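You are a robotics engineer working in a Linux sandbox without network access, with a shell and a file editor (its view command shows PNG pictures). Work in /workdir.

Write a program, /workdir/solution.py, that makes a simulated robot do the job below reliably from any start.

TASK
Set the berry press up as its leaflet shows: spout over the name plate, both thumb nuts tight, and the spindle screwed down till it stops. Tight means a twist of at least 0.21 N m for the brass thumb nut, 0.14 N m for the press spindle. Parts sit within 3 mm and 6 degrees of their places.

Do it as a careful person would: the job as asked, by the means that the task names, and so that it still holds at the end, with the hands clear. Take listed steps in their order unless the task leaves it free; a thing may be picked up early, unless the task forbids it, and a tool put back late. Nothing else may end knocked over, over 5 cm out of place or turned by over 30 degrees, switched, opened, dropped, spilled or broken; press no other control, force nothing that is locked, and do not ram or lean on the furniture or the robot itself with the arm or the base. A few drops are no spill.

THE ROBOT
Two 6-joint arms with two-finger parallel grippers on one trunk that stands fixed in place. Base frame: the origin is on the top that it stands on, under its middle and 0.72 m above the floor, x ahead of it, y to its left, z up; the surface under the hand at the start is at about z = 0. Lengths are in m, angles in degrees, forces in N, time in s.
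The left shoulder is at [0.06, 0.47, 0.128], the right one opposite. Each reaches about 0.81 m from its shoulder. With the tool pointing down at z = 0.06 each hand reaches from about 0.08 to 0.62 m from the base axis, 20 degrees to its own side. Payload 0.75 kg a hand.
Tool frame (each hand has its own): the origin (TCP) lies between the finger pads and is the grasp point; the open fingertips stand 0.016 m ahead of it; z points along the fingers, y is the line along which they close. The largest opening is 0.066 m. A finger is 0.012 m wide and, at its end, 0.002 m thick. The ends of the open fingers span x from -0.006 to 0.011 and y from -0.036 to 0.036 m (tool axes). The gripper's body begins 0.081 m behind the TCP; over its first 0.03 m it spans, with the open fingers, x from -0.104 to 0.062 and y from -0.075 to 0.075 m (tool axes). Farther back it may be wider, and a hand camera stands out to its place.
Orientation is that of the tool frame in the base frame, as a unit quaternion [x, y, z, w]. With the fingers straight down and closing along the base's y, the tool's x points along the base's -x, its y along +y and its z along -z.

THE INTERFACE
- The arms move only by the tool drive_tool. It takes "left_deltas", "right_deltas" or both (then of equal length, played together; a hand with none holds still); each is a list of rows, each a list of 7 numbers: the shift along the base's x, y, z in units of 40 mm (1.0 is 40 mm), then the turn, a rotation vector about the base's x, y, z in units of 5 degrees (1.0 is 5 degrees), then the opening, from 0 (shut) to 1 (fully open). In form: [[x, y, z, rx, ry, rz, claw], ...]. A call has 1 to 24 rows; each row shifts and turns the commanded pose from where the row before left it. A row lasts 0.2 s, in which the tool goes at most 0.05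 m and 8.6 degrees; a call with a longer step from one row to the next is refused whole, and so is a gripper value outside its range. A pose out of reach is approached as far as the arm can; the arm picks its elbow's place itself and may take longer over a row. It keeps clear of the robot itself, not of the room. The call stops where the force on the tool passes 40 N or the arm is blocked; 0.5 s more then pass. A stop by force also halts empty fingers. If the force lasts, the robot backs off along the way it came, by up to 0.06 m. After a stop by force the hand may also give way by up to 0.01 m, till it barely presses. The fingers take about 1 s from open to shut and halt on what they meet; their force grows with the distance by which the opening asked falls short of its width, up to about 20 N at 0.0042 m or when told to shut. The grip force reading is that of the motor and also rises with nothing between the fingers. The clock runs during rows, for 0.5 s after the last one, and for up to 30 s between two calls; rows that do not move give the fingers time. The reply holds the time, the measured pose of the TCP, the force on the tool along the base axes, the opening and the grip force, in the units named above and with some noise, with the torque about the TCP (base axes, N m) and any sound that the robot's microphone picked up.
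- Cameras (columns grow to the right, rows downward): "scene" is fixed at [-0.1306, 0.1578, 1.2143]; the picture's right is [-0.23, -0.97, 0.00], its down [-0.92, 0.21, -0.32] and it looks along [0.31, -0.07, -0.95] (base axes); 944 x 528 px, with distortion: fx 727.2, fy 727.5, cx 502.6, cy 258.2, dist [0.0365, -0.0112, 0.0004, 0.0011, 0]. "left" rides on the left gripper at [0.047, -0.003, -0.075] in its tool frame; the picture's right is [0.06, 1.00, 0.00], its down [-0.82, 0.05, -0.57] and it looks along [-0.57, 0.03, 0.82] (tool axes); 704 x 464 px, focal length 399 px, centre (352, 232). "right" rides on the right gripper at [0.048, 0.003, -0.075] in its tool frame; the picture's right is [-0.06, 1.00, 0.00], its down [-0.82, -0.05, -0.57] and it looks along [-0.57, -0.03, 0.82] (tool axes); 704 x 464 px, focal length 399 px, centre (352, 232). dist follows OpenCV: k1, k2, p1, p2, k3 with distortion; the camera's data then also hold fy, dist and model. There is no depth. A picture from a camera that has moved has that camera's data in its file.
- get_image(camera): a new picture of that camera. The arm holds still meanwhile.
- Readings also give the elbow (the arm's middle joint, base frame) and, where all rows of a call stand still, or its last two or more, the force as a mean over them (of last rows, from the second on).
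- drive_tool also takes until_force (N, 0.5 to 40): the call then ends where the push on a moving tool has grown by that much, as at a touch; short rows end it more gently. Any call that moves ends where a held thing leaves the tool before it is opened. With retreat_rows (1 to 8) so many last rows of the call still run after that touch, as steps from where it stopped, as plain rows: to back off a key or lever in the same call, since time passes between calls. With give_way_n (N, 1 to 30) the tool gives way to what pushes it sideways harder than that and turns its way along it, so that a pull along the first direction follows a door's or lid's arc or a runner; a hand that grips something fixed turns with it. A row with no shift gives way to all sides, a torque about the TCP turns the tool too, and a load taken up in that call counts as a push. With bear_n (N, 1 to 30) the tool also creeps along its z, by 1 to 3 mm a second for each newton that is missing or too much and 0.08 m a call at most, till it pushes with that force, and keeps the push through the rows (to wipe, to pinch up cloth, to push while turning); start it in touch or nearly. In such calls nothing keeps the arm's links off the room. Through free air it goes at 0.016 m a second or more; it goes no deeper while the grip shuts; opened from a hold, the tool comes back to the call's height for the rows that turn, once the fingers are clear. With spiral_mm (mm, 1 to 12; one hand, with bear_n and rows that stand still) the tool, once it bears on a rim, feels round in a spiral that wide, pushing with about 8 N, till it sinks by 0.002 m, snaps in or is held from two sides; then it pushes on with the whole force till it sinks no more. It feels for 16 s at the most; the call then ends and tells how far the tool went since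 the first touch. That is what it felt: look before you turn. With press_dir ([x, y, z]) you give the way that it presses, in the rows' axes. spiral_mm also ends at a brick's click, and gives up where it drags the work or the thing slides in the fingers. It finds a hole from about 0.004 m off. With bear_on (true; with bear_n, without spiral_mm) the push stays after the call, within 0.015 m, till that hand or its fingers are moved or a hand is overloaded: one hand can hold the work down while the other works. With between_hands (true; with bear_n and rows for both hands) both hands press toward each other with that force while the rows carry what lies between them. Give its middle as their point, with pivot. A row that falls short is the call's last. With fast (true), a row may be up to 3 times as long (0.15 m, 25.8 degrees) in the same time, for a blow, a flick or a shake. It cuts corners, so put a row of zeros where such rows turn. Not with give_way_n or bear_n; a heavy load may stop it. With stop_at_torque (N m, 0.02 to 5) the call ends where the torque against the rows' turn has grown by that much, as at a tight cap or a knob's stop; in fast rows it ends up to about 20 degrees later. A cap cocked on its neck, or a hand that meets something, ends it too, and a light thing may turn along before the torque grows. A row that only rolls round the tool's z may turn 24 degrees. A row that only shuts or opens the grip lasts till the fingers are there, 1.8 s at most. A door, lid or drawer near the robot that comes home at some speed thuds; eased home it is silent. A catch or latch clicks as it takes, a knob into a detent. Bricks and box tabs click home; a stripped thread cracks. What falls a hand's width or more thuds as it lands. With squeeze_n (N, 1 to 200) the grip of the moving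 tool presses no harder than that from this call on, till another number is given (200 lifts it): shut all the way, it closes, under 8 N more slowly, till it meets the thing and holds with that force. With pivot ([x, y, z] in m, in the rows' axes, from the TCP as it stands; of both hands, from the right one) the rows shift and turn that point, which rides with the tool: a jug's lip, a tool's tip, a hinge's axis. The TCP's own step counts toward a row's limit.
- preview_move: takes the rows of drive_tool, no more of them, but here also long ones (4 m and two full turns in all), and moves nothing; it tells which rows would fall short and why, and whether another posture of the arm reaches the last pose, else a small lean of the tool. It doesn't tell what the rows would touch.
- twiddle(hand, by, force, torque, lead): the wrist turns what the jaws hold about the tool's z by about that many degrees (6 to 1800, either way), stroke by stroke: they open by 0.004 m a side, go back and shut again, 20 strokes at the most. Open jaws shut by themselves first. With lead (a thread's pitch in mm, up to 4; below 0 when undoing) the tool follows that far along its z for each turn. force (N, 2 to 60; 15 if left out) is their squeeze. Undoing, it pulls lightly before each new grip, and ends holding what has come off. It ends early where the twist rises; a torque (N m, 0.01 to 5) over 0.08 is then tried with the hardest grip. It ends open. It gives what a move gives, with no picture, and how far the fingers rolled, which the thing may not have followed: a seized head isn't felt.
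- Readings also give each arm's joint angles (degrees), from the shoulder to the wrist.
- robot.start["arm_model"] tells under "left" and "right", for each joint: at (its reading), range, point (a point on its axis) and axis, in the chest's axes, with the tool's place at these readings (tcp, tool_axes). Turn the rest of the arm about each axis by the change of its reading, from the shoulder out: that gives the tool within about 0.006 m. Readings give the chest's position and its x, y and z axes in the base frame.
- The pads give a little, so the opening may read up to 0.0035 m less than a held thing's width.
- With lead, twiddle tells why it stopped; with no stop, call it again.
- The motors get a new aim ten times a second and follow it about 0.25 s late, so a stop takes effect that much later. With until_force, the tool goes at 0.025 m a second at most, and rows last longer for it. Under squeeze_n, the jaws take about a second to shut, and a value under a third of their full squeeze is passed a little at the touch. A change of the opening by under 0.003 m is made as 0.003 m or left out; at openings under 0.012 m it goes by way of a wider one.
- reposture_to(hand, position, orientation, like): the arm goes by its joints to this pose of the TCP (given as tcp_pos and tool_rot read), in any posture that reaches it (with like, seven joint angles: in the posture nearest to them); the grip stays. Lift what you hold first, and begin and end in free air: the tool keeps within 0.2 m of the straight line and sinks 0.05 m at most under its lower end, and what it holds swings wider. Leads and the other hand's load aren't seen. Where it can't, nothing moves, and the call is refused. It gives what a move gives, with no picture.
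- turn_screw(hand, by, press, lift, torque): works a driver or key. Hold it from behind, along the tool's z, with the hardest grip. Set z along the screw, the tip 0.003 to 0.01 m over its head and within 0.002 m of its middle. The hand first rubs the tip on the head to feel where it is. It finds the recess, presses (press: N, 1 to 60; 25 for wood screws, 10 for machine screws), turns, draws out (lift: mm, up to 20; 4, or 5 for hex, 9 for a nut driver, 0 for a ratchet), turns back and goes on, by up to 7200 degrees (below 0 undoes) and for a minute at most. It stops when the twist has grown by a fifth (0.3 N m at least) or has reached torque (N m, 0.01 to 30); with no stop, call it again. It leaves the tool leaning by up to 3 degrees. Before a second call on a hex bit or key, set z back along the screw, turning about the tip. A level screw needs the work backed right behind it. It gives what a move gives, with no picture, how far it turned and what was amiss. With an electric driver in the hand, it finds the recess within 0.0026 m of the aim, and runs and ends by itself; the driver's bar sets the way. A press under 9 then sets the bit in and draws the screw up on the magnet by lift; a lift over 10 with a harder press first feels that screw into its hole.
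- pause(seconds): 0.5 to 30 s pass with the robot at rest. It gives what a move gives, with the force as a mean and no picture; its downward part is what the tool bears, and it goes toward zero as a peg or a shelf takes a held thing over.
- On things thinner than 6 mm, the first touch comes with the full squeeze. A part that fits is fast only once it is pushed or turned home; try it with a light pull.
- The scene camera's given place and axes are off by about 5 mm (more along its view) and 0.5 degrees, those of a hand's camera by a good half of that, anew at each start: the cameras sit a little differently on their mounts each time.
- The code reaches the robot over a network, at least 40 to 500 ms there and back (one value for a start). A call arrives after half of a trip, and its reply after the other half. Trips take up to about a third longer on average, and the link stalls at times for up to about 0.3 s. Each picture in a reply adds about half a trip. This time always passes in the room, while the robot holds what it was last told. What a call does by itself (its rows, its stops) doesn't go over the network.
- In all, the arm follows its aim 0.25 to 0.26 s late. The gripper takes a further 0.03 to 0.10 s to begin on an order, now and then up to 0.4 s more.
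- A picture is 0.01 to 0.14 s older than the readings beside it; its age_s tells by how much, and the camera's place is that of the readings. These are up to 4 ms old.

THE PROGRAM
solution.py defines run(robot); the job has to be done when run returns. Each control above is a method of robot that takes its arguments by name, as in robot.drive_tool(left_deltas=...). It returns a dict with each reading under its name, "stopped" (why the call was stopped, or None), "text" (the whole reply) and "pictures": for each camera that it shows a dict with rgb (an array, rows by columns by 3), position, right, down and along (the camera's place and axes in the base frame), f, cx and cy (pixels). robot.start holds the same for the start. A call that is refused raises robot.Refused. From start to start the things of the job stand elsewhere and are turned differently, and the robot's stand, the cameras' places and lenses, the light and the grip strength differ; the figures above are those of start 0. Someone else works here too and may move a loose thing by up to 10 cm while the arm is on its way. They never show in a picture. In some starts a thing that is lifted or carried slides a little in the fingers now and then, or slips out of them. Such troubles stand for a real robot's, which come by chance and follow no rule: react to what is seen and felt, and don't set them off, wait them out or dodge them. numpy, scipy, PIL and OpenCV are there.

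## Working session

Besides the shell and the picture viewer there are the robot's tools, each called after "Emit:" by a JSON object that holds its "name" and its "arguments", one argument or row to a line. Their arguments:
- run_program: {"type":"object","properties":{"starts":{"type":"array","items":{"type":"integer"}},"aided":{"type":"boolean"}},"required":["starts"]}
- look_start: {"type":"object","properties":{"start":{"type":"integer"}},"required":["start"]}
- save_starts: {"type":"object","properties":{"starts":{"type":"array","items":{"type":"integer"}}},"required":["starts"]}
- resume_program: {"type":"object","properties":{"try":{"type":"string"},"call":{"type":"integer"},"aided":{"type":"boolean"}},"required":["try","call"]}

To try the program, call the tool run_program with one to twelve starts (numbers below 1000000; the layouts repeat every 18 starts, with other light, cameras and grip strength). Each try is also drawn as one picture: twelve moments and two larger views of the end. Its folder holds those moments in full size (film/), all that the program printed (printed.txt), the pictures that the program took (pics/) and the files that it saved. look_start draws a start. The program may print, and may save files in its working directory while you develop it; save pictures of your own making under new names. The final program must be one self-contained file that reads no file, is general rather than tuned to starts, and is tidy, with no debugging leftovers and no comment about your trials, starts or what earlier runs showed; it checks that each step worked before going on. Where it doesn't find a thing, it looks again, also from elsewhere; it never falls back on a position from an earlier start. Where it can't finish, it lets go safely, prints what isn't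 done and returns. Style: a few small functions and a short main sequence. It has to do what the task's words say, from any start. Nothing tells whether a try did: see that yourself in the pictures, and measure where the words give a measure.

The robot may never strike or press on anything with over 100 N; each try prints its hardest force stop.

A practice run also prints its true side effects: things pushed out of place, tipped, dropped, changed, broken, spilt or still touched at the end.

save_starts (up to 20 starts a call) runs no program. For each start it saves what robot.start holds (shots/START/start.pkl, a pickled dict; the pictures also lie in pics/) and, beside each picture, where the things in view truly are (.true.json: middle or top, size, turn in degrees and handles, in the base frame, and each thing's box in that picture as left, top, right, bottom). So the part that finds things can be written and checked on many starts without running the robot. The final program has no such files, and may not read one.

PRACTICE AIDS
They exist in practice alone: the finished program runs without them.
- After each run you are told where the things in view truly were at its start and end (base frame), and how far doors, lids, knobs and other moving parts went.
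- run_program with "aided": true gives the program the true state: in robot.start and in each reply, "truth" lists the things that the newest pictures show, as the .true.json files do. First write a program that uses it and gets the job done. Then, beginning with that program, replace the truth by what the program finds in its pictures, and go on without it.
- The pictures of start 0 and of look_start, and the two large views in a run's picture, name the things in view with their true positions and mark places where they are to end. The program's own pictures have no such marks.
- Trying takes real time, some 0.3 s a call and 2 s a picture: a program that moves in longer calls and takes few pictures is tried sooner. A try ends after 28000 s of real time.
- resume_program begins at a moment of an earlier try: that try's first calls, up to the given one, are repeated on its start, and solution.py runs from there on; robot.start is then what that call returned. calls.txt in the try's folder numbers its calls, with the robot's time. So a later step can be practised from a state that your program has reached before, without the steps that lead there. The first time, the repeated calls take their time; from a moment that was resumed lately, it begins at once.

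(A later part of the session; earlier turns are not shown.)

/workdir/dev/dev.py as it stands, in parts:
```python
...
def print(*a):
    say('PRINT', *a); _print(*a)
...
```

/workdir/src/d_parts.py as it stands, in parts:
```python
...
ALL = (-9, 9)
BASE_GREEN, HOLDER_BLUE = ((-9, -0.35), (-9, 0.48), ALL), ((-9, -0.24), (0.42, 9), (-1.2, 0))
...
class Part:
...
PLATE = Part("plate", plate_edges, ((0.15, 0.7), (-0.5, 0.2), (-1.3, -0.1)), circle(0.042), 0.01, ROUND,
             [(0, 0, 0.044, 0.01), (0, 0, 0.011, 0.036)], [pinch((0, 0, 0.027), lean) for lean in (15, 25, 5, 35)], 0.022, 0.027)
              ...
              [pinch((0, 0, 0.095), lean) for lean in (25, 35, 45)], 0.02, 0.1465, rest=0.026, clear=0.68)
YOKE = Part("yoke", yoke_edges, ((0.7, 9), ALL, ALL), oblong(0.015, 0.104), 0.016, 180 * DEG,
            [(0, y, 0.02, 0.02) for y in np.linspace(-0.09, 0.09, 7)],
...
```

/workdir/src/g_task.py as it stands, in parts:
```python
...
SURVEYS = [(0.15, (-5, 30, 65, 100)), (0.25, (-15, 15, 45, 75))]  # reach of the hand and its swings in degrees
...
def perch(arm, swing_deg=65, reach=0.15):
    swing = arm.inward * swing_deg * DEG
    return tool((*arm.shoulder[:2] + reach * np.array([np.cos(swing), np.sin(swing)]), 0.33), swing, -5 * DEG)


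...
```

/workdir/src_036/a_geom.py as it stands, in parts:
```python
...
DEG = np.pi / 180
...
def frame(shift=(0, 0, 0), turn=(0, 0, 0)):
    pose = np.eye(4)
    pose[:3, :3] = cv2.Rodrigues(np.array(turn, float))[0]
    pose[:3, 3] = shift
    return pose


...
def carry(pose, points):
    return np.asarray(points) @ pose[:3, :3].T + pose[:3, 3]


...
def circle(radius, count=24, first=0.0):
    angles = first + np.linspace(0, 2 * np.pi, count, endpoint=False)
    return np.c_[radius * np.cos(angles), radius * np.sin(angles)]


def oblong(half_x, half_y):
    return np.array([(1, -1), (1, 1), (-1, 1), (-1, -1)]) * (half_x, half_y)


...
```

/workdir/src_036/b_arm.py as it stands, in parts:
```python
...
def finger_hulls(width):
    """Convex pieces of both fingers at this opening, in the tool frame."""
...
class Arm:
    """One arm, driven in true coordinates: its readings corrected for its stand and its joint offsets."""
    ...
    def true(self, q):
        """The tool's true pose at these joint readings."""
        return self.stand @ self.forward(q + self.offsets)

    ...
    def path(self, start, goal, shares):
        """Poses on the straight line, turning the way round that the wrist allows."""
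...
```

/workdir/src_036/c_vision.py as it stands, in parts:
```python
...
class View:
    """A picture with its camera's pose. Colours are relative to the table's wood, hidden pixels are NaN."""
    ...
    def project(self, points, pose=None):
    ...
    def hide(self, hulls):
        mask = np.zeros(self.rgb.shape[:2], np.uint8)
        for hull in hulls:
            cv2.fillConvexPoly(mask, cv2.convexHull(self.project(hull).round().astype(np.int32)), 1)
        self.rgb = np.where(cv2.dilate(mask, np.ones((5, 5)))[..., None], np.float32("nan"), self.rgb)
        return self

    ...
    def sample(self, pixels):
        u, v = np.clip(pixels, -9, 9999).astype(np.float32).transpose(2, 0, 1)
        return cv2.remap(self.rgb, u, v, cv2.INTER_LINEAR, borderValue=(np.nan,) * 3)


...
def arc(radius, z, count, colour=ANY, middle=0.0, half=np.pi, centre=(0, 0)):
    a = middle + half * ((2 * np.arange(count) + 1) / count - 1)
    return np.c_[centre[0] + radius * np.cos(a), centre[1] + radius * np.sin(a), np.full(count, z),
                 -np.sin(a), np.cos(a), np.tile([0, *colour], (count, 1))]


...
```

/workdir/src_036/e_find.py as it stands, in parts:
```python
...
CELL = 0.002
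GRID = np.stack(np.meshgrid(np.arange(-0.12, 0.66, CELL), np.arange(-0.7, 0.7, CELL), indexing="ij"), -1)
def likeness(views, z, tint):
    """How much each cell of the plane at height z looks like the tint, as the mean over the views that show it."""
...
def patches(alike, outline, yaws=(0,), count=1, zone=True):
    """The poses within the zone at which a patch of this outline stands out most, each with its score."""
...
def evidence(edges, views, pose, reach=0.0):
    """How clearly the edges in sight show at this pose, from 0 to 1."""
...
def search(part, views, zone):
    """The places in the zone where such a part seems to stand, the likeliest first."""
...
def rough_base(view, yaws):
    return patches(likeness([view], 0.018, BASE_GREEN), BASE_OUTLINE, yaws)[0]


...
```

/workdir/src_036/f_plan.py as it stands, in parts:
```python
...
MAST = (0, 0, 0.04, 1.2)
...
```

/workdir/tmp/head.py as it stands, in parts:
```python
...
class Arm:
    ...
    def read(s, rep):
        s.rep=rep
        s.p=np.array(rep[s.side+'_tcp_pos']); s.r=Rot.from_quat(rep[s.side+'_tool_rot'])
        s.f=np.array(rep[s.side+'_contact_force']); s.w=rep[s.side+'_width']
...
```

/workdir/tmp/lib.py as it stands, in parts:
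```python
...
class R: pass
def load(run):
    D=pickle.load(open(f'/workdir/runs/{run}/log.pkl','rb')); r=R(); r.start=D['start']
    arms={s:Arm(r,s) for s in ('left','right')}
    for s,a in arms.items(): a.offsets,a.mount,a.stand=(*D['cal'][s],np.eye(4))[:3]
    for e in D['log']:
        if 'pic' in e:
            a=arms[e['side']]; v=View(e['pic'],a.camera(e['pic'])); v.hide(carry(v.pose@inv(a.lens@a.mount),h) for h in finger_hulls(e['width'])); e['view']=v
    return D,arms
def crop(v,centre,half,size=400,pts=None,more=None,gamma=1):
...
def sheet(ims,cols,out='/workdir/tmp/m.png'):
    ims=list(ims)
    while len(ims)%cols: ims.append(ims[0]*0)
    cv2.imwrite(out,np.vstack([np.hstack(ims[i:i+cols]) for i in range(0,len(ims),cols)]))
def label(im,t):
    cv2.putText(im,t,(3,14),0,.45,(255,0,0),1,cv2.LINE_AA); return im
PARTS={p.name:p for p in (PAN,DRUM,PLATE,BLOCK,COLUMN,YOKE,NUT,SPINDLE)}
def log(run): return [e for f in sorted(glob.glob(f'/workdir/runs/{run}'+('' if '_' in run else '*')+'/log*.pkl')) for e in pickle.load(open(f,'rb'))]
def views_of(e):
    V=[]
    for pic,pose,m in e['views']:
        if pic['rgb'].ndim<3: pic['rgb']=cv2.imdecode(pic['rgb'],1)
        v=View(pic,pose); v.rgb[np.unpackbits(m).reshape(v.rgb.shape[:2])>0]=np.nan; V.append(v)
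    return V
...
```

View /workdir/tmp/m.png

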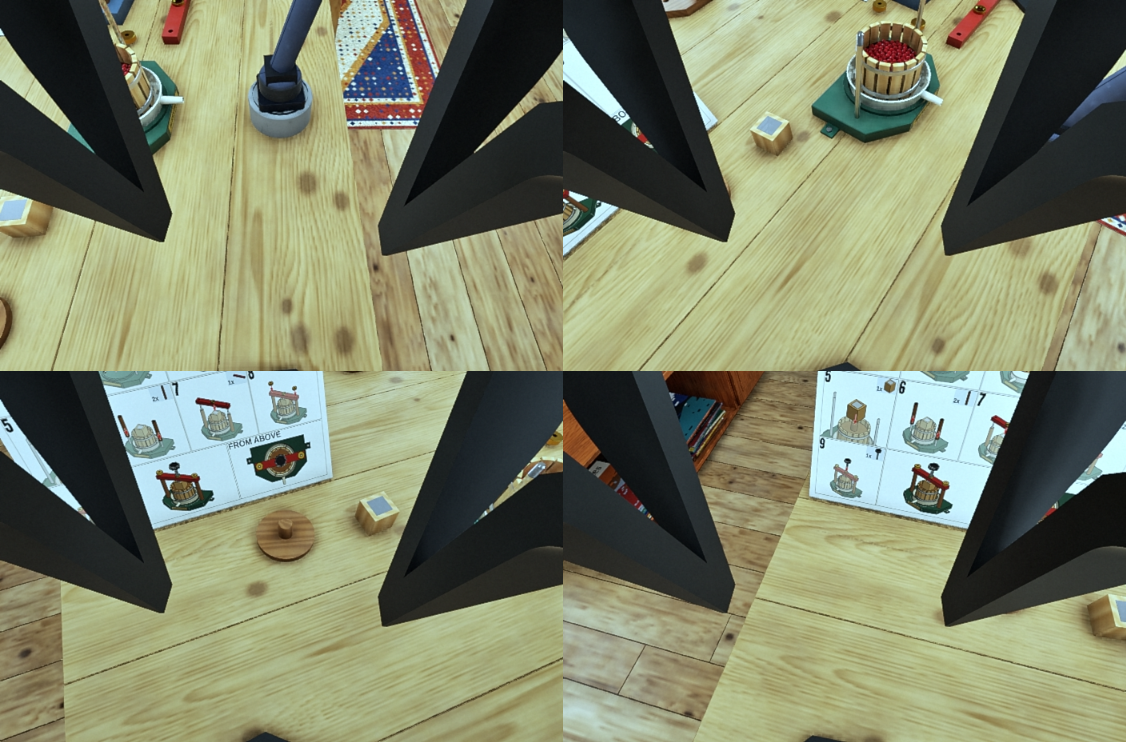

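Emit:
{"name": "save_starts", "arguments": {
  "starts": [200,201,202,203,204,205,206,207,208,209,210,211,212,213,214,215,216,217,218,219]
}}

```text
shots/200: start.pkl, pics/000_scene.true.json, pics/000_right.true.json, pics/000_left.true.json
shots/201: start.pkl, pics/000_scene.true.json, pics/000_right.true.json, pics/000_left.true.json
shots/202: start.pkl, pics/000_scene.true.json, pics/000_right.true.json, pics/000_left.true.json
shots/203: start.pkl, pics/000_scene.true.json, pics/000_right.true.json, pics/000_left.true.json
shots/204: start.pkl, pics/000_scene.true.json, pics/000_right.true.json, pics/000_left.true.json
shots/205: start.pkl, pics/000_scene.true.json, pics/000_right.true.json, pics/000_left.true.json
shots/206: start.pkl, pics/000_scene.true.json, pics/000_right.true.json, pics/000_left.true.json
shots/207: start.pkl, pics/000_scene.true.json, pics/000_right.true.json, pics/000_left.true.json
shots/208: start.pkl, pics/000_scene.true.json, pics/000_right.true.json, pics/000_left.true.json
shots/209: start.pkl, pics/000_scene.true.json, pics/000_right.true.json, pics/000_left.true.json
shots/210: start.pkl, pics/000_scene.true.json, pics/000_right.true.json, pics/000_left.true.json
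shots/211: start.pkl, pics/000_scene.true.json, pics/000_right.true.json, pics/000_left.true.json
shots/212: start.pkl, pics/000_scene.true.json, pics/000_right.true.json, pics/000_left.true.json
shots/213: start.pkl, pics/000_scene.true.json, pics/000_right.true.json, pics/000_left.true.json
shots/214: start.pkl, pics/000_scene.true.json, pics/000_right.true.json, pics/000_left.true.json
shots/215: start.pkl, pics/000_scene.true.json, pics/000_right.true.json, pics/000_left.true.json
shots/216: start.pkl, pics/000_scene.true.json, pics/000_right.true.json, pics/000_left.true.json
shots/217: start.pkl, pics/000_scene.true.json, pics/000_right.true.json, pics/000_left.true.json
shots/218: start.pkl, pics/000_scene.true.json, pics/000_right.true.json, pics/000_left.true.json
shots/219: start.pkl, pics/000_scene.true.json, pics/000_right.true.json, pics/000_left.true.json
```

```bash
cd /workdir && ls shots/200 shots/200/pics; python3 -c "
import json; T=json.load(open('shots/200/pics/000_scene.true.json')); print(str(T)[:600])"
```

```text
shots/200:
pics
start.pkl

shots/200/pics:
000_left.json
000_left.png
000_left.true.json
000_right.json
000_right.png
000_right.true.json
000_scene.json
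000_scene.png
000_scene.true.json
{'time_s': 0.0, 'things': [{'name': 'juice pan', 'centre': [0.177, 0.124, 0.013], 'size': [0.134, 0.165, 0.027], 'yaw': -126.0, 'tilt': 0, 'foot_top_z': [0.0, 0.027], 'box': [367, 262, 462, 325]}, {'name': 'slatted press drum', 'centre': [0.302, 0.39, 0.038], 'size': [0.105, 0.105, 0.075], 'yaw': -73.0, 'tilt': 0, 'foot_top_z': [0.0, 0.075], 'box': [322, 165, 381, 226]}, {'name': 'pressing plate', 'centre': [0.444, 0.274, 0.018], 'size': [0.087, 0.087, 0.036], 'yaw': -105.0, 'tilt': 0, 'foot_top_z': [0.0, 0.036], 'box': [423, 178, 465, 207]}, {'name': 'pressure block', 'centre': [0.413, 0.131,
```

```bash
cd /workdir && cat > tmp/t45.py <<'EOF'
# cache first surveys with part poses
exec(open('/workdir/tmp/lib.py').read())
from multiprocessing import Pool
def one(run):
    try: L=log(run)
    except Exception as ex: return []
    st=min((pickle.load(open(f,'rb')) for f in glob.glob(f'/workdir/runs/{run}/state*.pkl')),key=lambda s:s['n'])
    out=[]; seen=set()
    for i,e in enumerate(L):
        if e['tag']=='survey' and i+2<len(L) and L[i+1]['tag']=='close' and L[i+2]['tag']=='pre':
            j=i
            while j>0 and L[j-1]['tag']=='survey': j-=1
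            name=L[i+1]['part']
            if name in seen and name not in('column','nut'): continue
            if norm((L[i+1]['pose']-L[i+2]['pose'])[:3,3])>.004: continue
            seen.add(name)
            for k in range(j,i+1): out.append(dict(run=run,n=L[k]['n'],part=name,pose=L[i+1]['pose'],views=L[k]['views'],base=st['base']))
    if run=='040_start54':
        for e in L:
            if e['tag']=='survey' and e['n'] in (176,188): out.append(dict(run=run,n=e['n'],part='plate',pose=frame((.386,.292,0)),views=e['views'],base=st['base']))
    return out
runs=[f.split('/')[-1] for f in sorted(glob.glob('/workdir/runs/03[2356]_*')+glob.glob('/workdir/runs/038*')+glob.glob('/workdir/runs/04*')) if f[-10:] not in('33_start24','33_start25')]
with Pool(4) as p: D=sum(p.map(one,runs),[])
pickle.dump(D,open('/workdir/tmp/surveys.pkl','wb')); print(len(runs),len(D))
EOF
nproc; python3 tmp/t45.py; cat > tmp/t46.py <<'EOF'
exec(open('/workdir/tmp/lib.py').read())
import warnings,collections,json; warnings.simplefilter('ignore'); np.set_printoptions(precision=2)
S=collections.defaultdict(list); W=[]
def add(tag,part,pose,V):
    P=np.array([carry(pose,np.c_[part.face*k,np.full(len(part.face),part.face_z)]) for k in (.5,.65,.8)])
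    for v in V:
        X=np.log(v.sample(v.project(P))).reshape(-1,3)
        if np.isfinite(X).all(): R_,G,B=X.T; S[part.name,tag].append([np.median(x) for x in (R_-G,B-G,G)])
for e in pickle.load(open('/workdir/tmp/surveys.pkl','rb')):
    V=views_of(e); add('survey',PARTS[e['part']],e['pose'],V)
    W+=[(v.picture['rgb'][200,350]+4)/v.rgb[200,350] for v in V]
W=np.array(W); print('wood g/r',np.percentile(W[:,1]/W[:,0],(0,5,50,95,100)),'b/g',np.percentile(W[:,2]/W[:,1],(0,5,50,95,100)),'r',np.percentile(W[:,0],(0,5,50,95,100)))
for k in sorted(S):
    X=np.array(S[k]); print(k,len(X),*[np.percentile(X[:,i],(0,3,50,97,100)) for i in range(3)],PARTS[k[0]].tint)
EOF
python3 tmp/t46.py
```

```text
2
32 317
wood g/r [0.   0.77 0.82 0.88  nan] b/g [0.35 0.59 0.64 0.68  nan] r [  0.   163.85 215.   242.   259.  ]
('block', 'survey') 45 [-0.26 -0.25 -0.2  -0.14 -0.13] [0.38 0.39 0.45 0.51 0.52] [-0.37 -0.31  0.15  0.42  0.45] ((-0.45, -0.03), (0.2, 0.9), (-9, 9))
('column', 'survey') 80 [0.18 0.19 0.23 0.27 0.27] [-0.2  -0.19 -0.14 -0.1  -0.09] [-0.57 -0.52 -0.39 -0.26 -0.2 ] ((0.05, 0.9), (-9, 9), (-9, 9))
('drum', 'survey') 68 [1.56 1.58 1.67 1.8  1.83] [0.42 0.43 0.49 0.55 0.6 ] [-2.46 -2.39 -2.18 -1.95 -1.87] ((0.7, 9), (-9, 9), (-9, -1.3))
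('nut', 'survey') 180 [0.07 0.17 0.25 0.38 0.44] [-1.05 -1.02 -0.89 -0.79 -0.7 ] [-1.49 -1.29 -0.87 -0.38 -0.14] ((-0.1, 0.7), (-9, -0.3), (-9, 9))
('pan', 'survey') 37 [-0.26 -0.25 -0.17 -0.15 -0.14] [0.33 0.33 0.37 0.41 0.45] [0.21 0.22 0.29 0.48 0.6 ] ((-0.35, 0), (0.22, 0.7), (-0.4, 9))
('plate', 'survey') 44 [0.08 0.1  0.25 0.3  0.32] [-0.18 -0.17 -0.12 -0.05 -0.03] [-0.57 -0.56 -0.47 -0.08 -0.07] ((0.15, 0.7), (-0.5, 0.2), (-1.3, -0.1))
('spindle', 'survey') 65 [-0.18 -0.17 -0.13 -0.08 -0.05] [0.33 0.37 0.41 0.46 0.47] [-1.5  -1.48 -1.34 -1.19 -1.15] ((-0.45, 0.1), (0.1, 0.9), (-9, -0.5))
('yoke', 'survey') 52 [0.84 0.84 0.98 1.04 1.05] [0.2  0.2  0.25 0.28 0.28] [-1.09 -1.07 -1.   -0.85 -0.83] ((0.7, 9), (-9, 9), (-9, 9))
```

Emit:
{"name": "save_starts", "arguments": {
  "starts": [220,221,222,223,224,225,226,227,228,229,230,231,232,233,234,235,236,237,238,239]
}}

```text
shots/220: start.pkl, pics/000_scene.true.json, pics/000_right.true.json, pics/000_left.true.json
shots/221: start.pkl, pics/000_scene.true.json, pics/000_right.true.json, pics/000_left.true.json
shots/222: start.pkl, pics/000_scene.true.json, pics/000_right.true.json, pics/000_left.true.json
shots/223: start.pkl, pics/000_scene.true.json, pics/000_right.true.json, pics/000_left.true.json
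shots/224: start.pkl, pics/000_scene.true.json, pics/000_right.true.json, pics/000_left.true.json
shots/225: start.pkl, pics/000_scene.true.json, pics/000_right.true.json, pics/000_left.true.json
shots/226: start.pkl, pics/000_scene.true.json, pics/000_right.true.json, pics/000_left.true.json
shots/227: start.pkl, pics/000_scene.true.json, pics/000_right.true.json, pics/000_left.true.json
shots/228: start.pkl, pics/000_scene.true.json, pics/000_right.true.json, pics/000_left.true.json
shots/229: start.pkl, pics/000_scene.true.json, pics/000_right.true.json, pics/000_left.true.json
shots/230: start.pkl, pics/000_scene.true.json, pics/000_right.true.json, pics/000_left.true.json
shots/231: start.pkl, pics/000_scene.true.json, pics/000_right.true.json, pics/000_left.true.json
shots/232: start.pkl, pics/000_scene.true.json, pics/000_right.true.json, pics/000_left.true.json
shots/233: start.pkl, pics/000_scene.true.json, pics/000_right.true.json, pics/000_left.true.json
shots/234: start.pkl, pics/000_scene.true.json, pics/000_right.true.json, pics/000_left.true.json
shots/235: start.pkl, pics/000_scene.true.json, pics/000_right.true.json, pics/000_left.true.json
shots/236: start.pkl, pics/000_scene.true.json, pics/000_right.true.json, pics/000_left.true.json
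shots/237: start.pkl, pics/000_scene.true.json, pics/000_right.true.json, pics/000_left.true.json
shots/238: start.pkl, pics/000_scene.true.json, pics/000_right.true.json, pics/000_left.true.json
shots/239: start.pkl, pics/000_scene.true.json, pics/000_right.true.json, pics/000_left.true.json
```

Emit:
{"name": "save_starts", "arguments": {
  "starts": [240,241,242,243,244,245,246,247,248,249,250,251,252,253,254,255,256,257,258,259]
}}

```text
shots/240: start.pkl, pics/000_scene.true.json, pics/000_right.true.json, pics/000_left.true.json
shots/241: start.pkl, pics/000_scene.true.json, pics/000_right.true.json, pics/000_left.true.json
shots/242: start.pkl, pics/000_scene.true.json, pics/000_right.true.json, pics/000_left.true.json
shots/243: start.pkl, pics/000_scene.true.json, pics/000_right.true.json, pics/000_left.true.json
shots/244: start.pkl, pics/000_scene.true.json, pics/000_right.true.json, pics/000_left.true.json
shots/245: start.pkl, pics/000_scene.true.json, pics/000_right.true.json, pics/000_left.true.json
shots/246: start.pkl, pics/000_scene.true.json, pics/000_right.true.json, pics/000_left.true.json
shots/247: start.pkl, pics/000_scene.true.json, pics/000_right.true.json, pics/000_left.true.json
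shots/248: start.pkl, pics/000_scene.true.json, pics/000_right.true.json, pics/000_left.true.json
shots/249: start.pkl, pics/000_scene.true.json, pics/000_right.true.json, pics/000_left.true.json
shots/250: start.pkl, pics/000_scene.true.json, pics/000_right.true.json, pics/000_left.true.json
shots/251: start.pkl, pics/000_scene.true.json, pics/000_right.true.json, pics/000_left.true.json
shots/252: start.pkl, pics/000_scene.true.json, pics/000_right.true.json, pics/000_left.true.json
shots/253: start.pkl, pics/000_scene.true.json, pics/000_right.true.json, pics/000_left.true.json
shots/254: start.pkl, pics/000_scene.true.json, pics/000_right.true.json, pics/000_left.true.json
shots/255: start.pkl, pics/000_scene.true.json, pics/000_right.true.json, pics/000_left.true.json
shots/256: start.pkl, pics/000_scene.true.json, pics/000_right.true.json, pics/000_left.true.json
shots/257: start.pkl, pics/000_scene.true.json, pics/000_right.true.json, pics/000_left.true.json
shots/258: start.pkl, pics/000_scene.true.json, pics/000_right.true.json, pics/000_left.true.json
shots/259: start.pkl, pics/000_scene.true.json, pics/000_right.true.json, pics/000_left.true.json
```

Emit:
{"name": "save_starts", "arguments": {
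  "starts": [260,261,262,263,264,265,266,267,268,269,270,271,272,273,274,275,276,277,278,279]
}}

```text
shots/260: start.pkl, pics/000_scene.true.json, pics/000_right.true.json, pics/000_left.true.json
shots/261: start.pkl, pics/000_scene.true.json, pics/000_right.true.json, pics/000_left.true.json
shots/262: start.pkl, pics/000_scene.true.json, pics/000_right.true.json, pics/000_left.true.json
shots/263: start.pkl, pics/000_scene.true.json, pics/000_right.true.json, pics/000_left.true.json
shots/264: start.pkl, pics/000_scene.true.json, pics/000_right.true.json, pics/000_left.true.json
shots/265: start.pkl, pics/000_scene.true.json, pics/000_right.true.json, pics/000_left.true.json
shots/266: start.pkl, pics/000_scene.true.json, pics/000_right.true.json, pics/000_left.true.json
shots/267: start.pkl, pics/000_scene.true.json, pics/000_right.true.json, pics/000_left.true.json
shots/268: start.pkl, pics/000_scene.true.json, pics/000_right.true.json, pics/000_left.true.json
shots/269: start.pkl, pics/000_scene.true.json, pics/000_right.true.json, pics/000_left.true.json
shots/270: start.pkl, pics/000_scene.true.json, pics/000_right.true.json, pics/000_left.true.json
shots/271: start.pkl, pics/000_scene.true.json, pics/000_right.true.json, pics/000_left.true.json
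shots/272: start.pkl, pics/000_scene.true.json, pics/000_right.true.json, pics/000_left.true.json
shots/273: start.pkl, pics/000_scene.true.json, pics/000_right.true.json, pics/000_left.true.json
shots/274: start.pkl, pics/000_scene.true.json, pics/000_right.true.json, pics/000_left.true.json
shots/275: start.pkl, pics/000_scene.true.json, pics/000_right.true.json, pics/000_left.true.json
shots/276: start.pkl, pics/000_scene.true.json, pics/000_right.true.json, pics/000_left.true.json
shots/277: start.pkl, pics/000_scene.true.json, pics/000_right.true.json, pics/000_left.true.json
shots/278: start.pkl, pics/000_scene.true.json, pics/000_right.true.json, pics/000_left.true.json
shots/279: start.pkl, pics/000_scene.true.json, pics/000_right.true.json, pics/000_left.true.json
```

Emit:
{"name": "save_starts", "arguments": {
  "starts": [280,281,282,283,284,285,286,287,288,289,290,291,292,293,294,295,296,297,298,299]
}}

```text
shots/280: start.pkl, pics/000_scene.true.json, pics/000_right.true.json, pics/000_left.true.json
shots/281: start.pkl, pics/000_scene.true.json, pics/000_right.true.json, pics/000_left.true.json
shots/282: start.pkl, pics/000_scene.true.json, pics/000_right.true.json, pics/000_left.true.json
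shots/283: start.pkl, pics/000_scene.true.json, pics/000_right.true.json, pics/000_left.true.json
shots/284: start.pkl, pics/000_scene.true.json, pics/000_right.true.json, pics/000_left.true.json
shots/285: start.pkl, pics/000_scene.true.json, pics/000_right.true.json, pics/000_left.true.json
shots/286: start.pkl, pics/000_scene.true.json, pics/000_right.true.json, pics/000_left.true.json
shots/287: start.pkl, pics/000_scene.true.json, pics/000_right.true.json, pics/000_left.true.json
shots/288: start.pkl, pics/000_scene.true.json, pics/000_right.true.json, pics/000_left.true.json
shots/289: start.pkl, pics/000_scene.true.json, pics/000_right.true.json, pics/000_left.true.json
shots/290: start.pkl, pics/000_scene.true.json, pics/000_right.true.json, pics/000_left.true.json
shots/291: start.pkl, pics/000_scene.true.json, pics/000_right.true.json, pics/000_left.true.json
shots/292: start.pkl, pics/000_scene.true.json, pics/000_right.true.json, pics/000_left.true.json
shots/293: start.pkl, pics/000_scene.true.json, pics/000_right.true.json, pics/000_left.true.json
shots/294: start.pkl, pics/000_scene.true.json, pics/000_right.true.json, pics/000_left.true.json
shots/295: start.pkl, pics/000_scene.true.json, pics/000_right.true.json, pics/000_left.true.json
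shots/296: start.pkl, pics/000_scene.true.json, pics/000_right.true.json, pics/000_left.true.json
shots/297: start.pkl, pics/000_scene.true.json, pics/000_right.true.json, pics/000_left.true.json
shots/298: start.pkl, pics/000_scene.true.json, pics/000_right.true.json, pics/000_left.true.json
shots/299: start.pkl, pics/000_scene.true.json, pics/000_right.true.json, pics/000_left.true.json
```

```bash
cd /workdir && cat > tmp/t47.py <<'EOF'
exec(open('/workdir/tmp/lib.py').read())
import warnings,collections,json; warnings.simplefilter('ignore'); np.set_printoptions(precision=2)
S=collections.defaultdict(list); W=[]; B0=[]
HOLD=Part('holder',None,HOLDER_BLUE,oblong(.035,.11),.026,1,[],[],0,0)
for d in sorted(glob.glob('/workdir/shots/*')):
    st=pickle.load(open(d+'/start.pkl','rb')); n=int(d.split('/')[-1])
    for cam in ('scene','left','right'):
        v=View(st['pictures'][cam]); W.append([*(v.picture['rgb'][200,350]+4.)/v.rgb[200,350],n])
        if cam!='scene':
            r=R(); r.start=st; a=Arm(r,cam); v.hide(carry(v.pose@inv(a.lens),h) for h in finger_hulls(.066))
        else:
            b,s=rough_base(v,np.arange(-20,21,4)*DEG); B0.append((round(float(s),2),n))
            X=np.log(v.sample(v.project(carry(b,np.array([[(x,y,.022) for x in (-.04,0,.04) for y in (-.04,0,.04)]]))))).reshape(-1,3); R_,G,B=X.T; S['base','scene'].append([np.median(x) for x in (R_-G,B-G,G)]+[n])
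        for t in json.load(open(f'{d}/pics/000_{cam}.true.json'))['things']:
            part=dict(PARTS,holder=HOLD).get(t['name'].split()[-1])
            if part is None: continue
            alike=likeness([v],part.rest+part.face_z,part.tint) if 0 else None
            best=None
            k=(0,) if cam=='scene' else (0,)
            pose=frame((*t['centre'][:2],part.rest),(0,0,t['yaw']*DEG+np.pi/2))
            if cam!='scene' and part.name not in('plate','drum','pan','holder'): continue
            if cam=='scene' and part.name in('column',): continue
            opts=[]
            for dx in np.arange(-.012,.0121,.003):
              for dy in np.arange(-.012,.0121,.003):
                P=np.array([carry(pose,np.c_[part.face*k,np.full(len(part.face),part.face_z)]) for k in (.5,.65,.8)])+(dx,dy,0)
                X=np.log(v.sample(v.project(P))).reshape(-1,3); R_,G,B=X.T
                opts.append((norm([np.mean(R_-G),np.mean(B-G)]),[np.median(x) for x in (R_-G,B-G,G)]+[n]))
            if np.isfinite([o[0] for o in opts]).all(): S[part.name,'scene' if cam=='scene' else 'hand'].append(max(opts)[1])
W=np.array(W); print('wood g/r',np.percentile(W[:,1]/W[:,0],(0,5,50,95,100)),'b/g',np.percentile(W[:,2]/W[:,1],(0,5,50,95,100)),'r',np.percentile(W[:,0],(0,5,50,95,100)))
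print(sorted(B0)[:5]); print('cool',W[np.argsort(-W[:,1]/W[:,0])[:8],3],'warm',W[np.argsort(W[:,1]/W[:,0])[:8],3],'dark',W[np.argsort(W[:,0])[:8],3],'bright',W[np.argsort(-W[:,1])[:8],3])
for k in sorted(S):
    X=np.array(S[k]); print(k,len(X),*[np.percentile(X[:,i],(0,3,50,97,100)) for i in range(3)],'bright at',X[np.argsort(-X[:,2])[:3],3])
EOF
python3 tmp/t47.py
```

```text
wood g/r [0.71 0.76 0.81 0.86 0.91] b/g [0.57 0.59 0.64 0.68 0.71] r [165.   181.   206.   246.35 258.  ]
[(0.45, 216), (0.68, 213), (0.69, 3), (0.7, 239), (0.74, 267)]
cool [271. 207. 280. 255. 248. 270.  14.   2.] warm [ 15. 213. 274. 202. 217. 285. 213. 243.] dark [  0. 240. 285. 213. 282. 239. 250. 206.] bright [280. 280. 228. 276. 291. 299. 277. 289.]
('base', 'scene') 118 [-0.79 -0.78 -0.72 -0.6  -0.54] [0.16 0.18 0.22 0.26 0.28] [-0.48 -0.46 -0.35 -0.22 -0.08] bright at [221. 225.   1.]
('block', 'scene') 118 [-0.28 -0.26 -0.22 -0.13 -0.1 ] [0.33 0.34 0.42 0.48 0.49] [-1.49 -1.18  0.02  0.4   0.57] bright at [221. 243. 225.]
('drum', 'scene') 117 [-0.27 -0.25  1.64  1.94  2.03] [-0.05  0.23  0.46  0.54  0.56] [-2.85 -2.77 -2.35 -0.84 -0.29] bright at [  3. 239.  14.]
('holder', 'hand') 23 [-0.52 -0.5  -0.45 -0.38 -0.36] [0.59 0.6  0.64 0.67 0.68] [-0.65 -0.64 -0.57 -0.45 -0.35] bright at [203. 205.   7.]
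('holder', 'scene') 118 [-0.55 -0.53 -0.48 -0.4  -0.23] [0.45 0.56 0.63 0.68 0.69] [-0.79 -0.69 -0.59 -0.46 -0.41] bright at [  3. 221. 261.]
('nut', 'scene') 236 [0.05 0.11 0.18 0.3  0.34] [-1.02 -0.97 -0.81 -0.65 -0.3 ] [-1.16 -1.01 -0.64 -0.34 -0.29] bright at [225. 287. 202.]
('pan', 'scene') 118 [-0.26 -0.25 -0.21 -0.17 -0.15] [0.33 0.34 0.38 0.42 0.43] [0.07 0.21 0.38 0.47 0.57] bright at [221. 233. 220.]
('plate', 'hand') 12 [0.18 0.18 0.25 0.28 0.28] [-0.18 -0.18 -0.14 -0.11 -0.1 ] [-0.54 -0.54 -0.46 -0.3  -0.3 ] bright at [290. 200. 222.]
('plate', 'scene') 118 [-0.22 -0.18  0.23  0.27  0.28] [-0.23 -0.19 -0.14  0.41  0.44] [-1.4  -1.16 -0.46 -0.33 -0.29] bright at [218. 221. 222.]
('spindle', 'scene') 117 [-0.49 -0.45 -0.19 -0.1  -0.07] [0.32 0.35 0.42 0.61 0.64] [-1.55 -1.49 -1.17 -0.41  0.4 ] bright at [243. 239. 251.]
('yoke', 'scene') 118 [0.78 0.82 0.93 1.04 1.17] [-0.11  0.11  0.24  0.27  0.29] [-1.55 -1.13 -0.94 -0.82 -0.73] bright at [216. 221. 214.]
```

```bash
cd /workdir && python3 - <<'EOF'
p='/workdir/src/d_parts.py'; s=open(p).read()
s=s.replace("((0.15, 0.7), (-0.5, 0.2), (-1.3, -0.1))","((0.06, 0.7), (-0.5, 0.2), (-1.3, 0.3))")
s=s.replace("yoke_edges, ((0.7, 9), ALL, ALL)","yoke_edges, ((0.55, 9), ALL, ALL)")
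open(p,'w').write(s)
EOF
cat > tmp/t48.py <<'EOF'
exec(open('/workdir/tmp/lib.py').read())
import warnings,collections; warnings.simplefilter('ignore'); np.set_printoptions(precision=2)
D=pickle.load(open('/workdir/tmp/surveys.pkl','rb')); out=[]
for e in D:
    if e['part'] not in sys.argv[1]: continue
    part=PARTS[e['part']]; V=views_of(e); sh=(.06,.47*np.sign(e['pose'][1,3]))
    d=norm(GRID[:,:,None]-[sh,e['base'][:2,3],MAST[:2]],axis=-1); table=(d>(.11,.085,.09)).all(-1)&(d[...,0]<.66)&(abs(GRID[...,1])<.62)
    F=search(part,V,table); ok=[norm((q-e['pose'])[:2,3])<.01 for q,_,_ in F]
    good=[(s,c) for (q,s,c),o in zip(F,ok) if o] or [(0,0)]; bad=[(s,c) for (q,s,c),o in zip(F,ok) if not o] or [(0,0)]
    out.append((*good[0],*bad[0]))
    if not ok or not ok[0] or '54' in e['run']: print(e['run'],e['n'],np.array(out[-1]))
X=np.array(out); print(len(X),'good min',X[:,:2].min(0),'bad max',X[:,2:].max(0),'margin',np.sort((X[:,:2]-X[:,2:])@(.5,1))[:4])
EOF
python3 tmp/t48.py plate & python3 tmp/t48.py yoke > tmp/o.txt; wait; cat tmp/o.txt
cat > tmp/t49.py <<'EOF'
exec(open('/workdir/tmp/lib.py').read())
st=pickle.load(open('/workdir/shots/200/start.pkl','rb')); r=R(); r.start=st; a=Arm(r,'left'); ims=[]
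S=eval(sys.argv[1]) if len(sys.argv)>1 else SURVEYS
for z in (.01,.055,.138):
    im=np.zeros((*GRID.shape[:2],3),np.uint8)
    for k,(reach,swings) in enumerate(S):
        for s in swings:
            p=perch(a,s,reach); v=View(st['pictures']['left'],p@a.lens); v.hide(carry(p,h) for h in finger_hulls(.066))
            ok=np.isfinite(v.sample(v.project(np.dstack([GRID,np.full(GRID.shape[:2],z)])))[...,0])
            im[...,k]|=cv2.erode(np.uint8(ok)*255,np.ones((15,15)))
    for f in glob.glob('/workdir/shots/2[01]?/pics/000_scene.true.json'):
        import json
        for t in json.load(open(f))['things']:
            p=PARTS.get(t['name'].split()[-1])
            if p and abs(p.rest+p.face_z-z)<.031: cv2.circle(im,(int((abs(t['centre'][1])+.7)/CELL),int((t['centre'][0]+.12)/CELL)),3,(0,128,128),-1)
    ims.append(im[:,300:])
sheet(ims,3)
EOF
python3 tmp/t49.py "SURVEYS+[(0.2,(-25,10,48,85,115))]"
```

```text
032_start1 191 [0 0 0 0]
032_start12 222 [0.   0.   0.4  0.38]
033_start20 176 [0.   0.   0.47 0.45]
033_start23 174 [0.   0.   0.52 0.49]
036_start34 182 [0 0 0 0]
036_start43 177 [0.   0.   0.4  0.42]
040_start54 176 [0.78 0.92 0.   0.  ]
040_start54 188 [0.69 0.92 0.   0.  ]
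040_start58 187 [0.   0.   0.38 0.52]
040_start59 215 [0.   0.   0.54 0.5 ]
040_start61 206 [0.   0.   0.39 0.47]
040_start66 182 [0.   0.   0.39 0.51]
33 good min [0. 0.] bad max [0.63 0.73] margin [-0.77 -0.75 -0.71 -0.71]
31 good min [0.85 0.9 ] bad max [0.4 0.6] margin [0.61 0.7  0.71 0.72]
```

```bash
cd /workdir && cp tmp/m.png tmp/cover.png; cat > tmp/t50.py <<'EOF'
exec(open('/workdir/tmp/lib.py').read())
import warnings,collections; warnings.simplefilter('ignore'); np.set_printoptions(precision=2)
D=pickle.load(open('/workdir/tmp/surveys.pkl','rb')); ims=[]
for e in D:
    if (e['run'],e['n']) in (('032_start1',191),('033_start20',176),('040_start59',215),('040_start54',176)):
        V=views_of(e); A=likeness(V,.01,PLATE.tint); im=np.uint8(A*255)[...,None].repeat(3,-1); print(e['part'],e['pose'][:3,3],[(q[:2,3],round(float(s),2)) for q,s in patches(A,PLATE.face,(0,),3)])
        cv2.circle(im,(int((e['pose'][1,3]+.7)/CELL),int((e['pose'][0,3]+.12)/CELL)),22,(0,0,255),1); ims.append(im[:,330:])
sheet(ims,4)
EOF
python3 tmp/t50.py
```

```text
plate [ 0.35  0.35 -0.  ] [(array([0.28, 0.01]), 0.42), (array([0.22, 0.7 ]), 0.37), (array([0.37, 0.27]), 0.36)]
plate [0.45 0.27 0.  ] [(array([0.41, 0.14]), 0.56), (array([-0.07,  0.34]), 0.47), (array([0.33, 0.65]), 0.43)]
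plate [0.39 0.29 0.  ] [(array([0.39, 0.29]), 0.78), (array([ 0.28, -0.17]), 0.38), (array([ 0.26, -0.05]), 0.27)]
plate [ 0.43  0.35 -0.  ] [(array([0.44, 0.16]), 0.54), (array([0.19, 0.7 ]), 0.52), (array([ 0.28, -0.01]), 0.41)]
```

View /workdir/tmp/m.png

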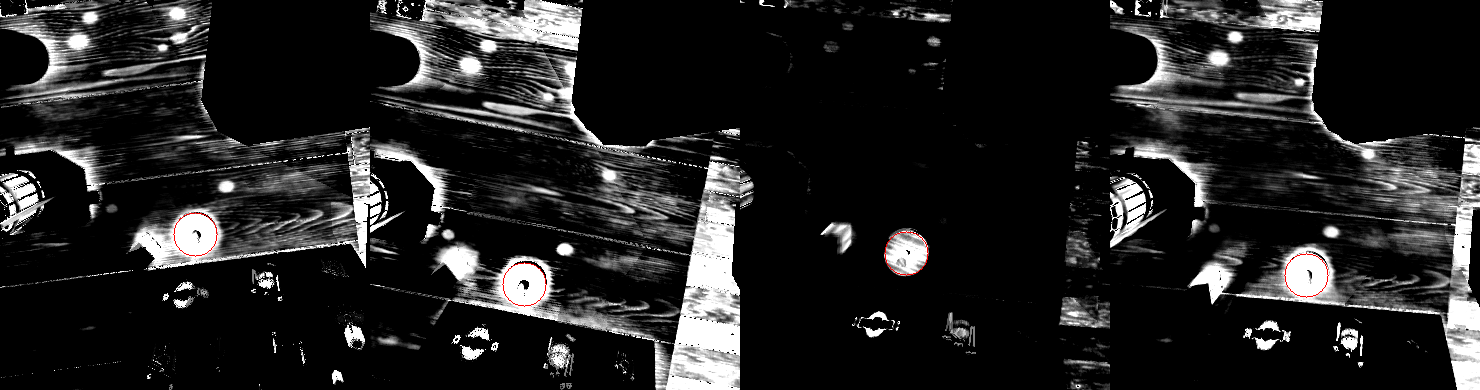

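View /workdir/tmp/cover.png

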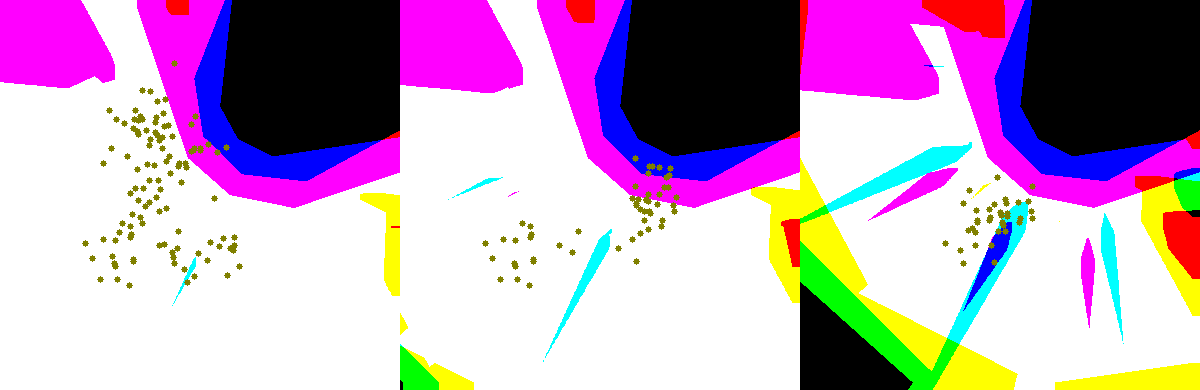

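```bash
cd /workdir && cat > tmp/t51.py <<'EOF'
exec(open('/workdir/tmp/lib.py').read())
import warnings,collections; warnings.simplefilter('ignore'); np.set_printoptions(precision=2)
D=[(e,views_of(e)) for e in pickle.load(open('/workdir/tmp/surveys.pkl','rb')) if e['part']=='plate']
for lo,hi in ((.15,-.1),(.13,.3),(.12,.3),(.11,.3),(.1,.3),(.11,0)):
    S=[patches(likeness(V,.01,((lo,.7),(-.5,.2),(-1.3,hi))),PLATE.face,(0,),1,norm(GRID-e['pose'][:2,3],axis=-1)<.008)[0][1] for e,V in D]
    print(lo,hi,np.array([s for s,(e,_) in zip(S,D) if '54' in e['run']]),np.sort([s for s,(e,_) in zip(S,D) if '54' not in e['run']])[:6])
EOF
python3 tmp/t51.py
```

```text
0.15 -0.1 [0.28 0.19] [0.59 0.65 0.66 0.71 0.72 0.73]
0.13 0.3 [0.4  0.28] [0.47 0.55 0.58 0.62 0.64 0.65]
0.12 0.3 [0.45 0.33] [0.42 0.49 0.55 0.55 0.59 0.6 ]
0.11 0.3 [0.51 0.39] [0.38 0.44 0.49 0.5  0.53 0.54]
0.1 0.3 [0.58 0.45] [0.34 0.39 0.42 0.46 0.48 0.48]
0.11 0 [0.48 0.37] [0.38 0.44 0.49 0.5  0.53 0.54]
```

```bash
cd /workdir && cat > tmp/t52.py <<'EOF'
exec(open('/workdir/tmp/lib.py').read())
import os
if not os.path.exists('/workdir/tmp/nuts.pkl') or len(sys.argv)>1:
    N=[]
    for f in sorted(glob.glob('/workdir/runs/03[235689]_*')+glob.glob('/workdir/runs/04*')):
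        run=f.split('/')[-1]
        if run in('033_start24','033_start25'): continue
        N+=[dict(e,run=run) for e in log(run) if e['part']=='nut' and e['tag'] in('close',)]
    pickle.dump(N,open('/workdir/tmp/nuts.pkl','wb'))
N=pickle.load(open('/workdir/tmp/nuts.pkl','rb'))
def boss(eye): return arc(0.0075,0.015,24)
res=[]
for e in N:
    V=views_of(e); res.append((evidence(boss,V,e['pose'],0.001),e['run'],e['n'],e))
res.sort(key=lambda r:-r[0]); print(len(res),[(round(r[0],2),r[1][-8:],r[2]) for r in res[:8]],np.median([r[0] for r in res]))
sheet([label(crop(views_of(r[3])[0],carry(r[3]['pose'],(0,0,.01)),.022,200,carry(r[3]['pose'],boss(0)[::3,:3])),'%.2f'%r[0]) for r in res[:9]+res[20::20][:3]],6)
EOF
python3 tmp/t52.py
```

```text
77 [(np.float64(0.8), '9_start3', 165), (np.float64(0.8), '_start66', 733), (np.float64(0.31), '_start61', 726), (np.float64(0.28), '_start61', 597), (np.float64(0.28), '_start23', 696), (np.float64(0.27), '_start29', 659), (np.float64(0.27), '_start40', 557), (np.float64(0.26), '_start29', 524)] 0.21582695551383188
```

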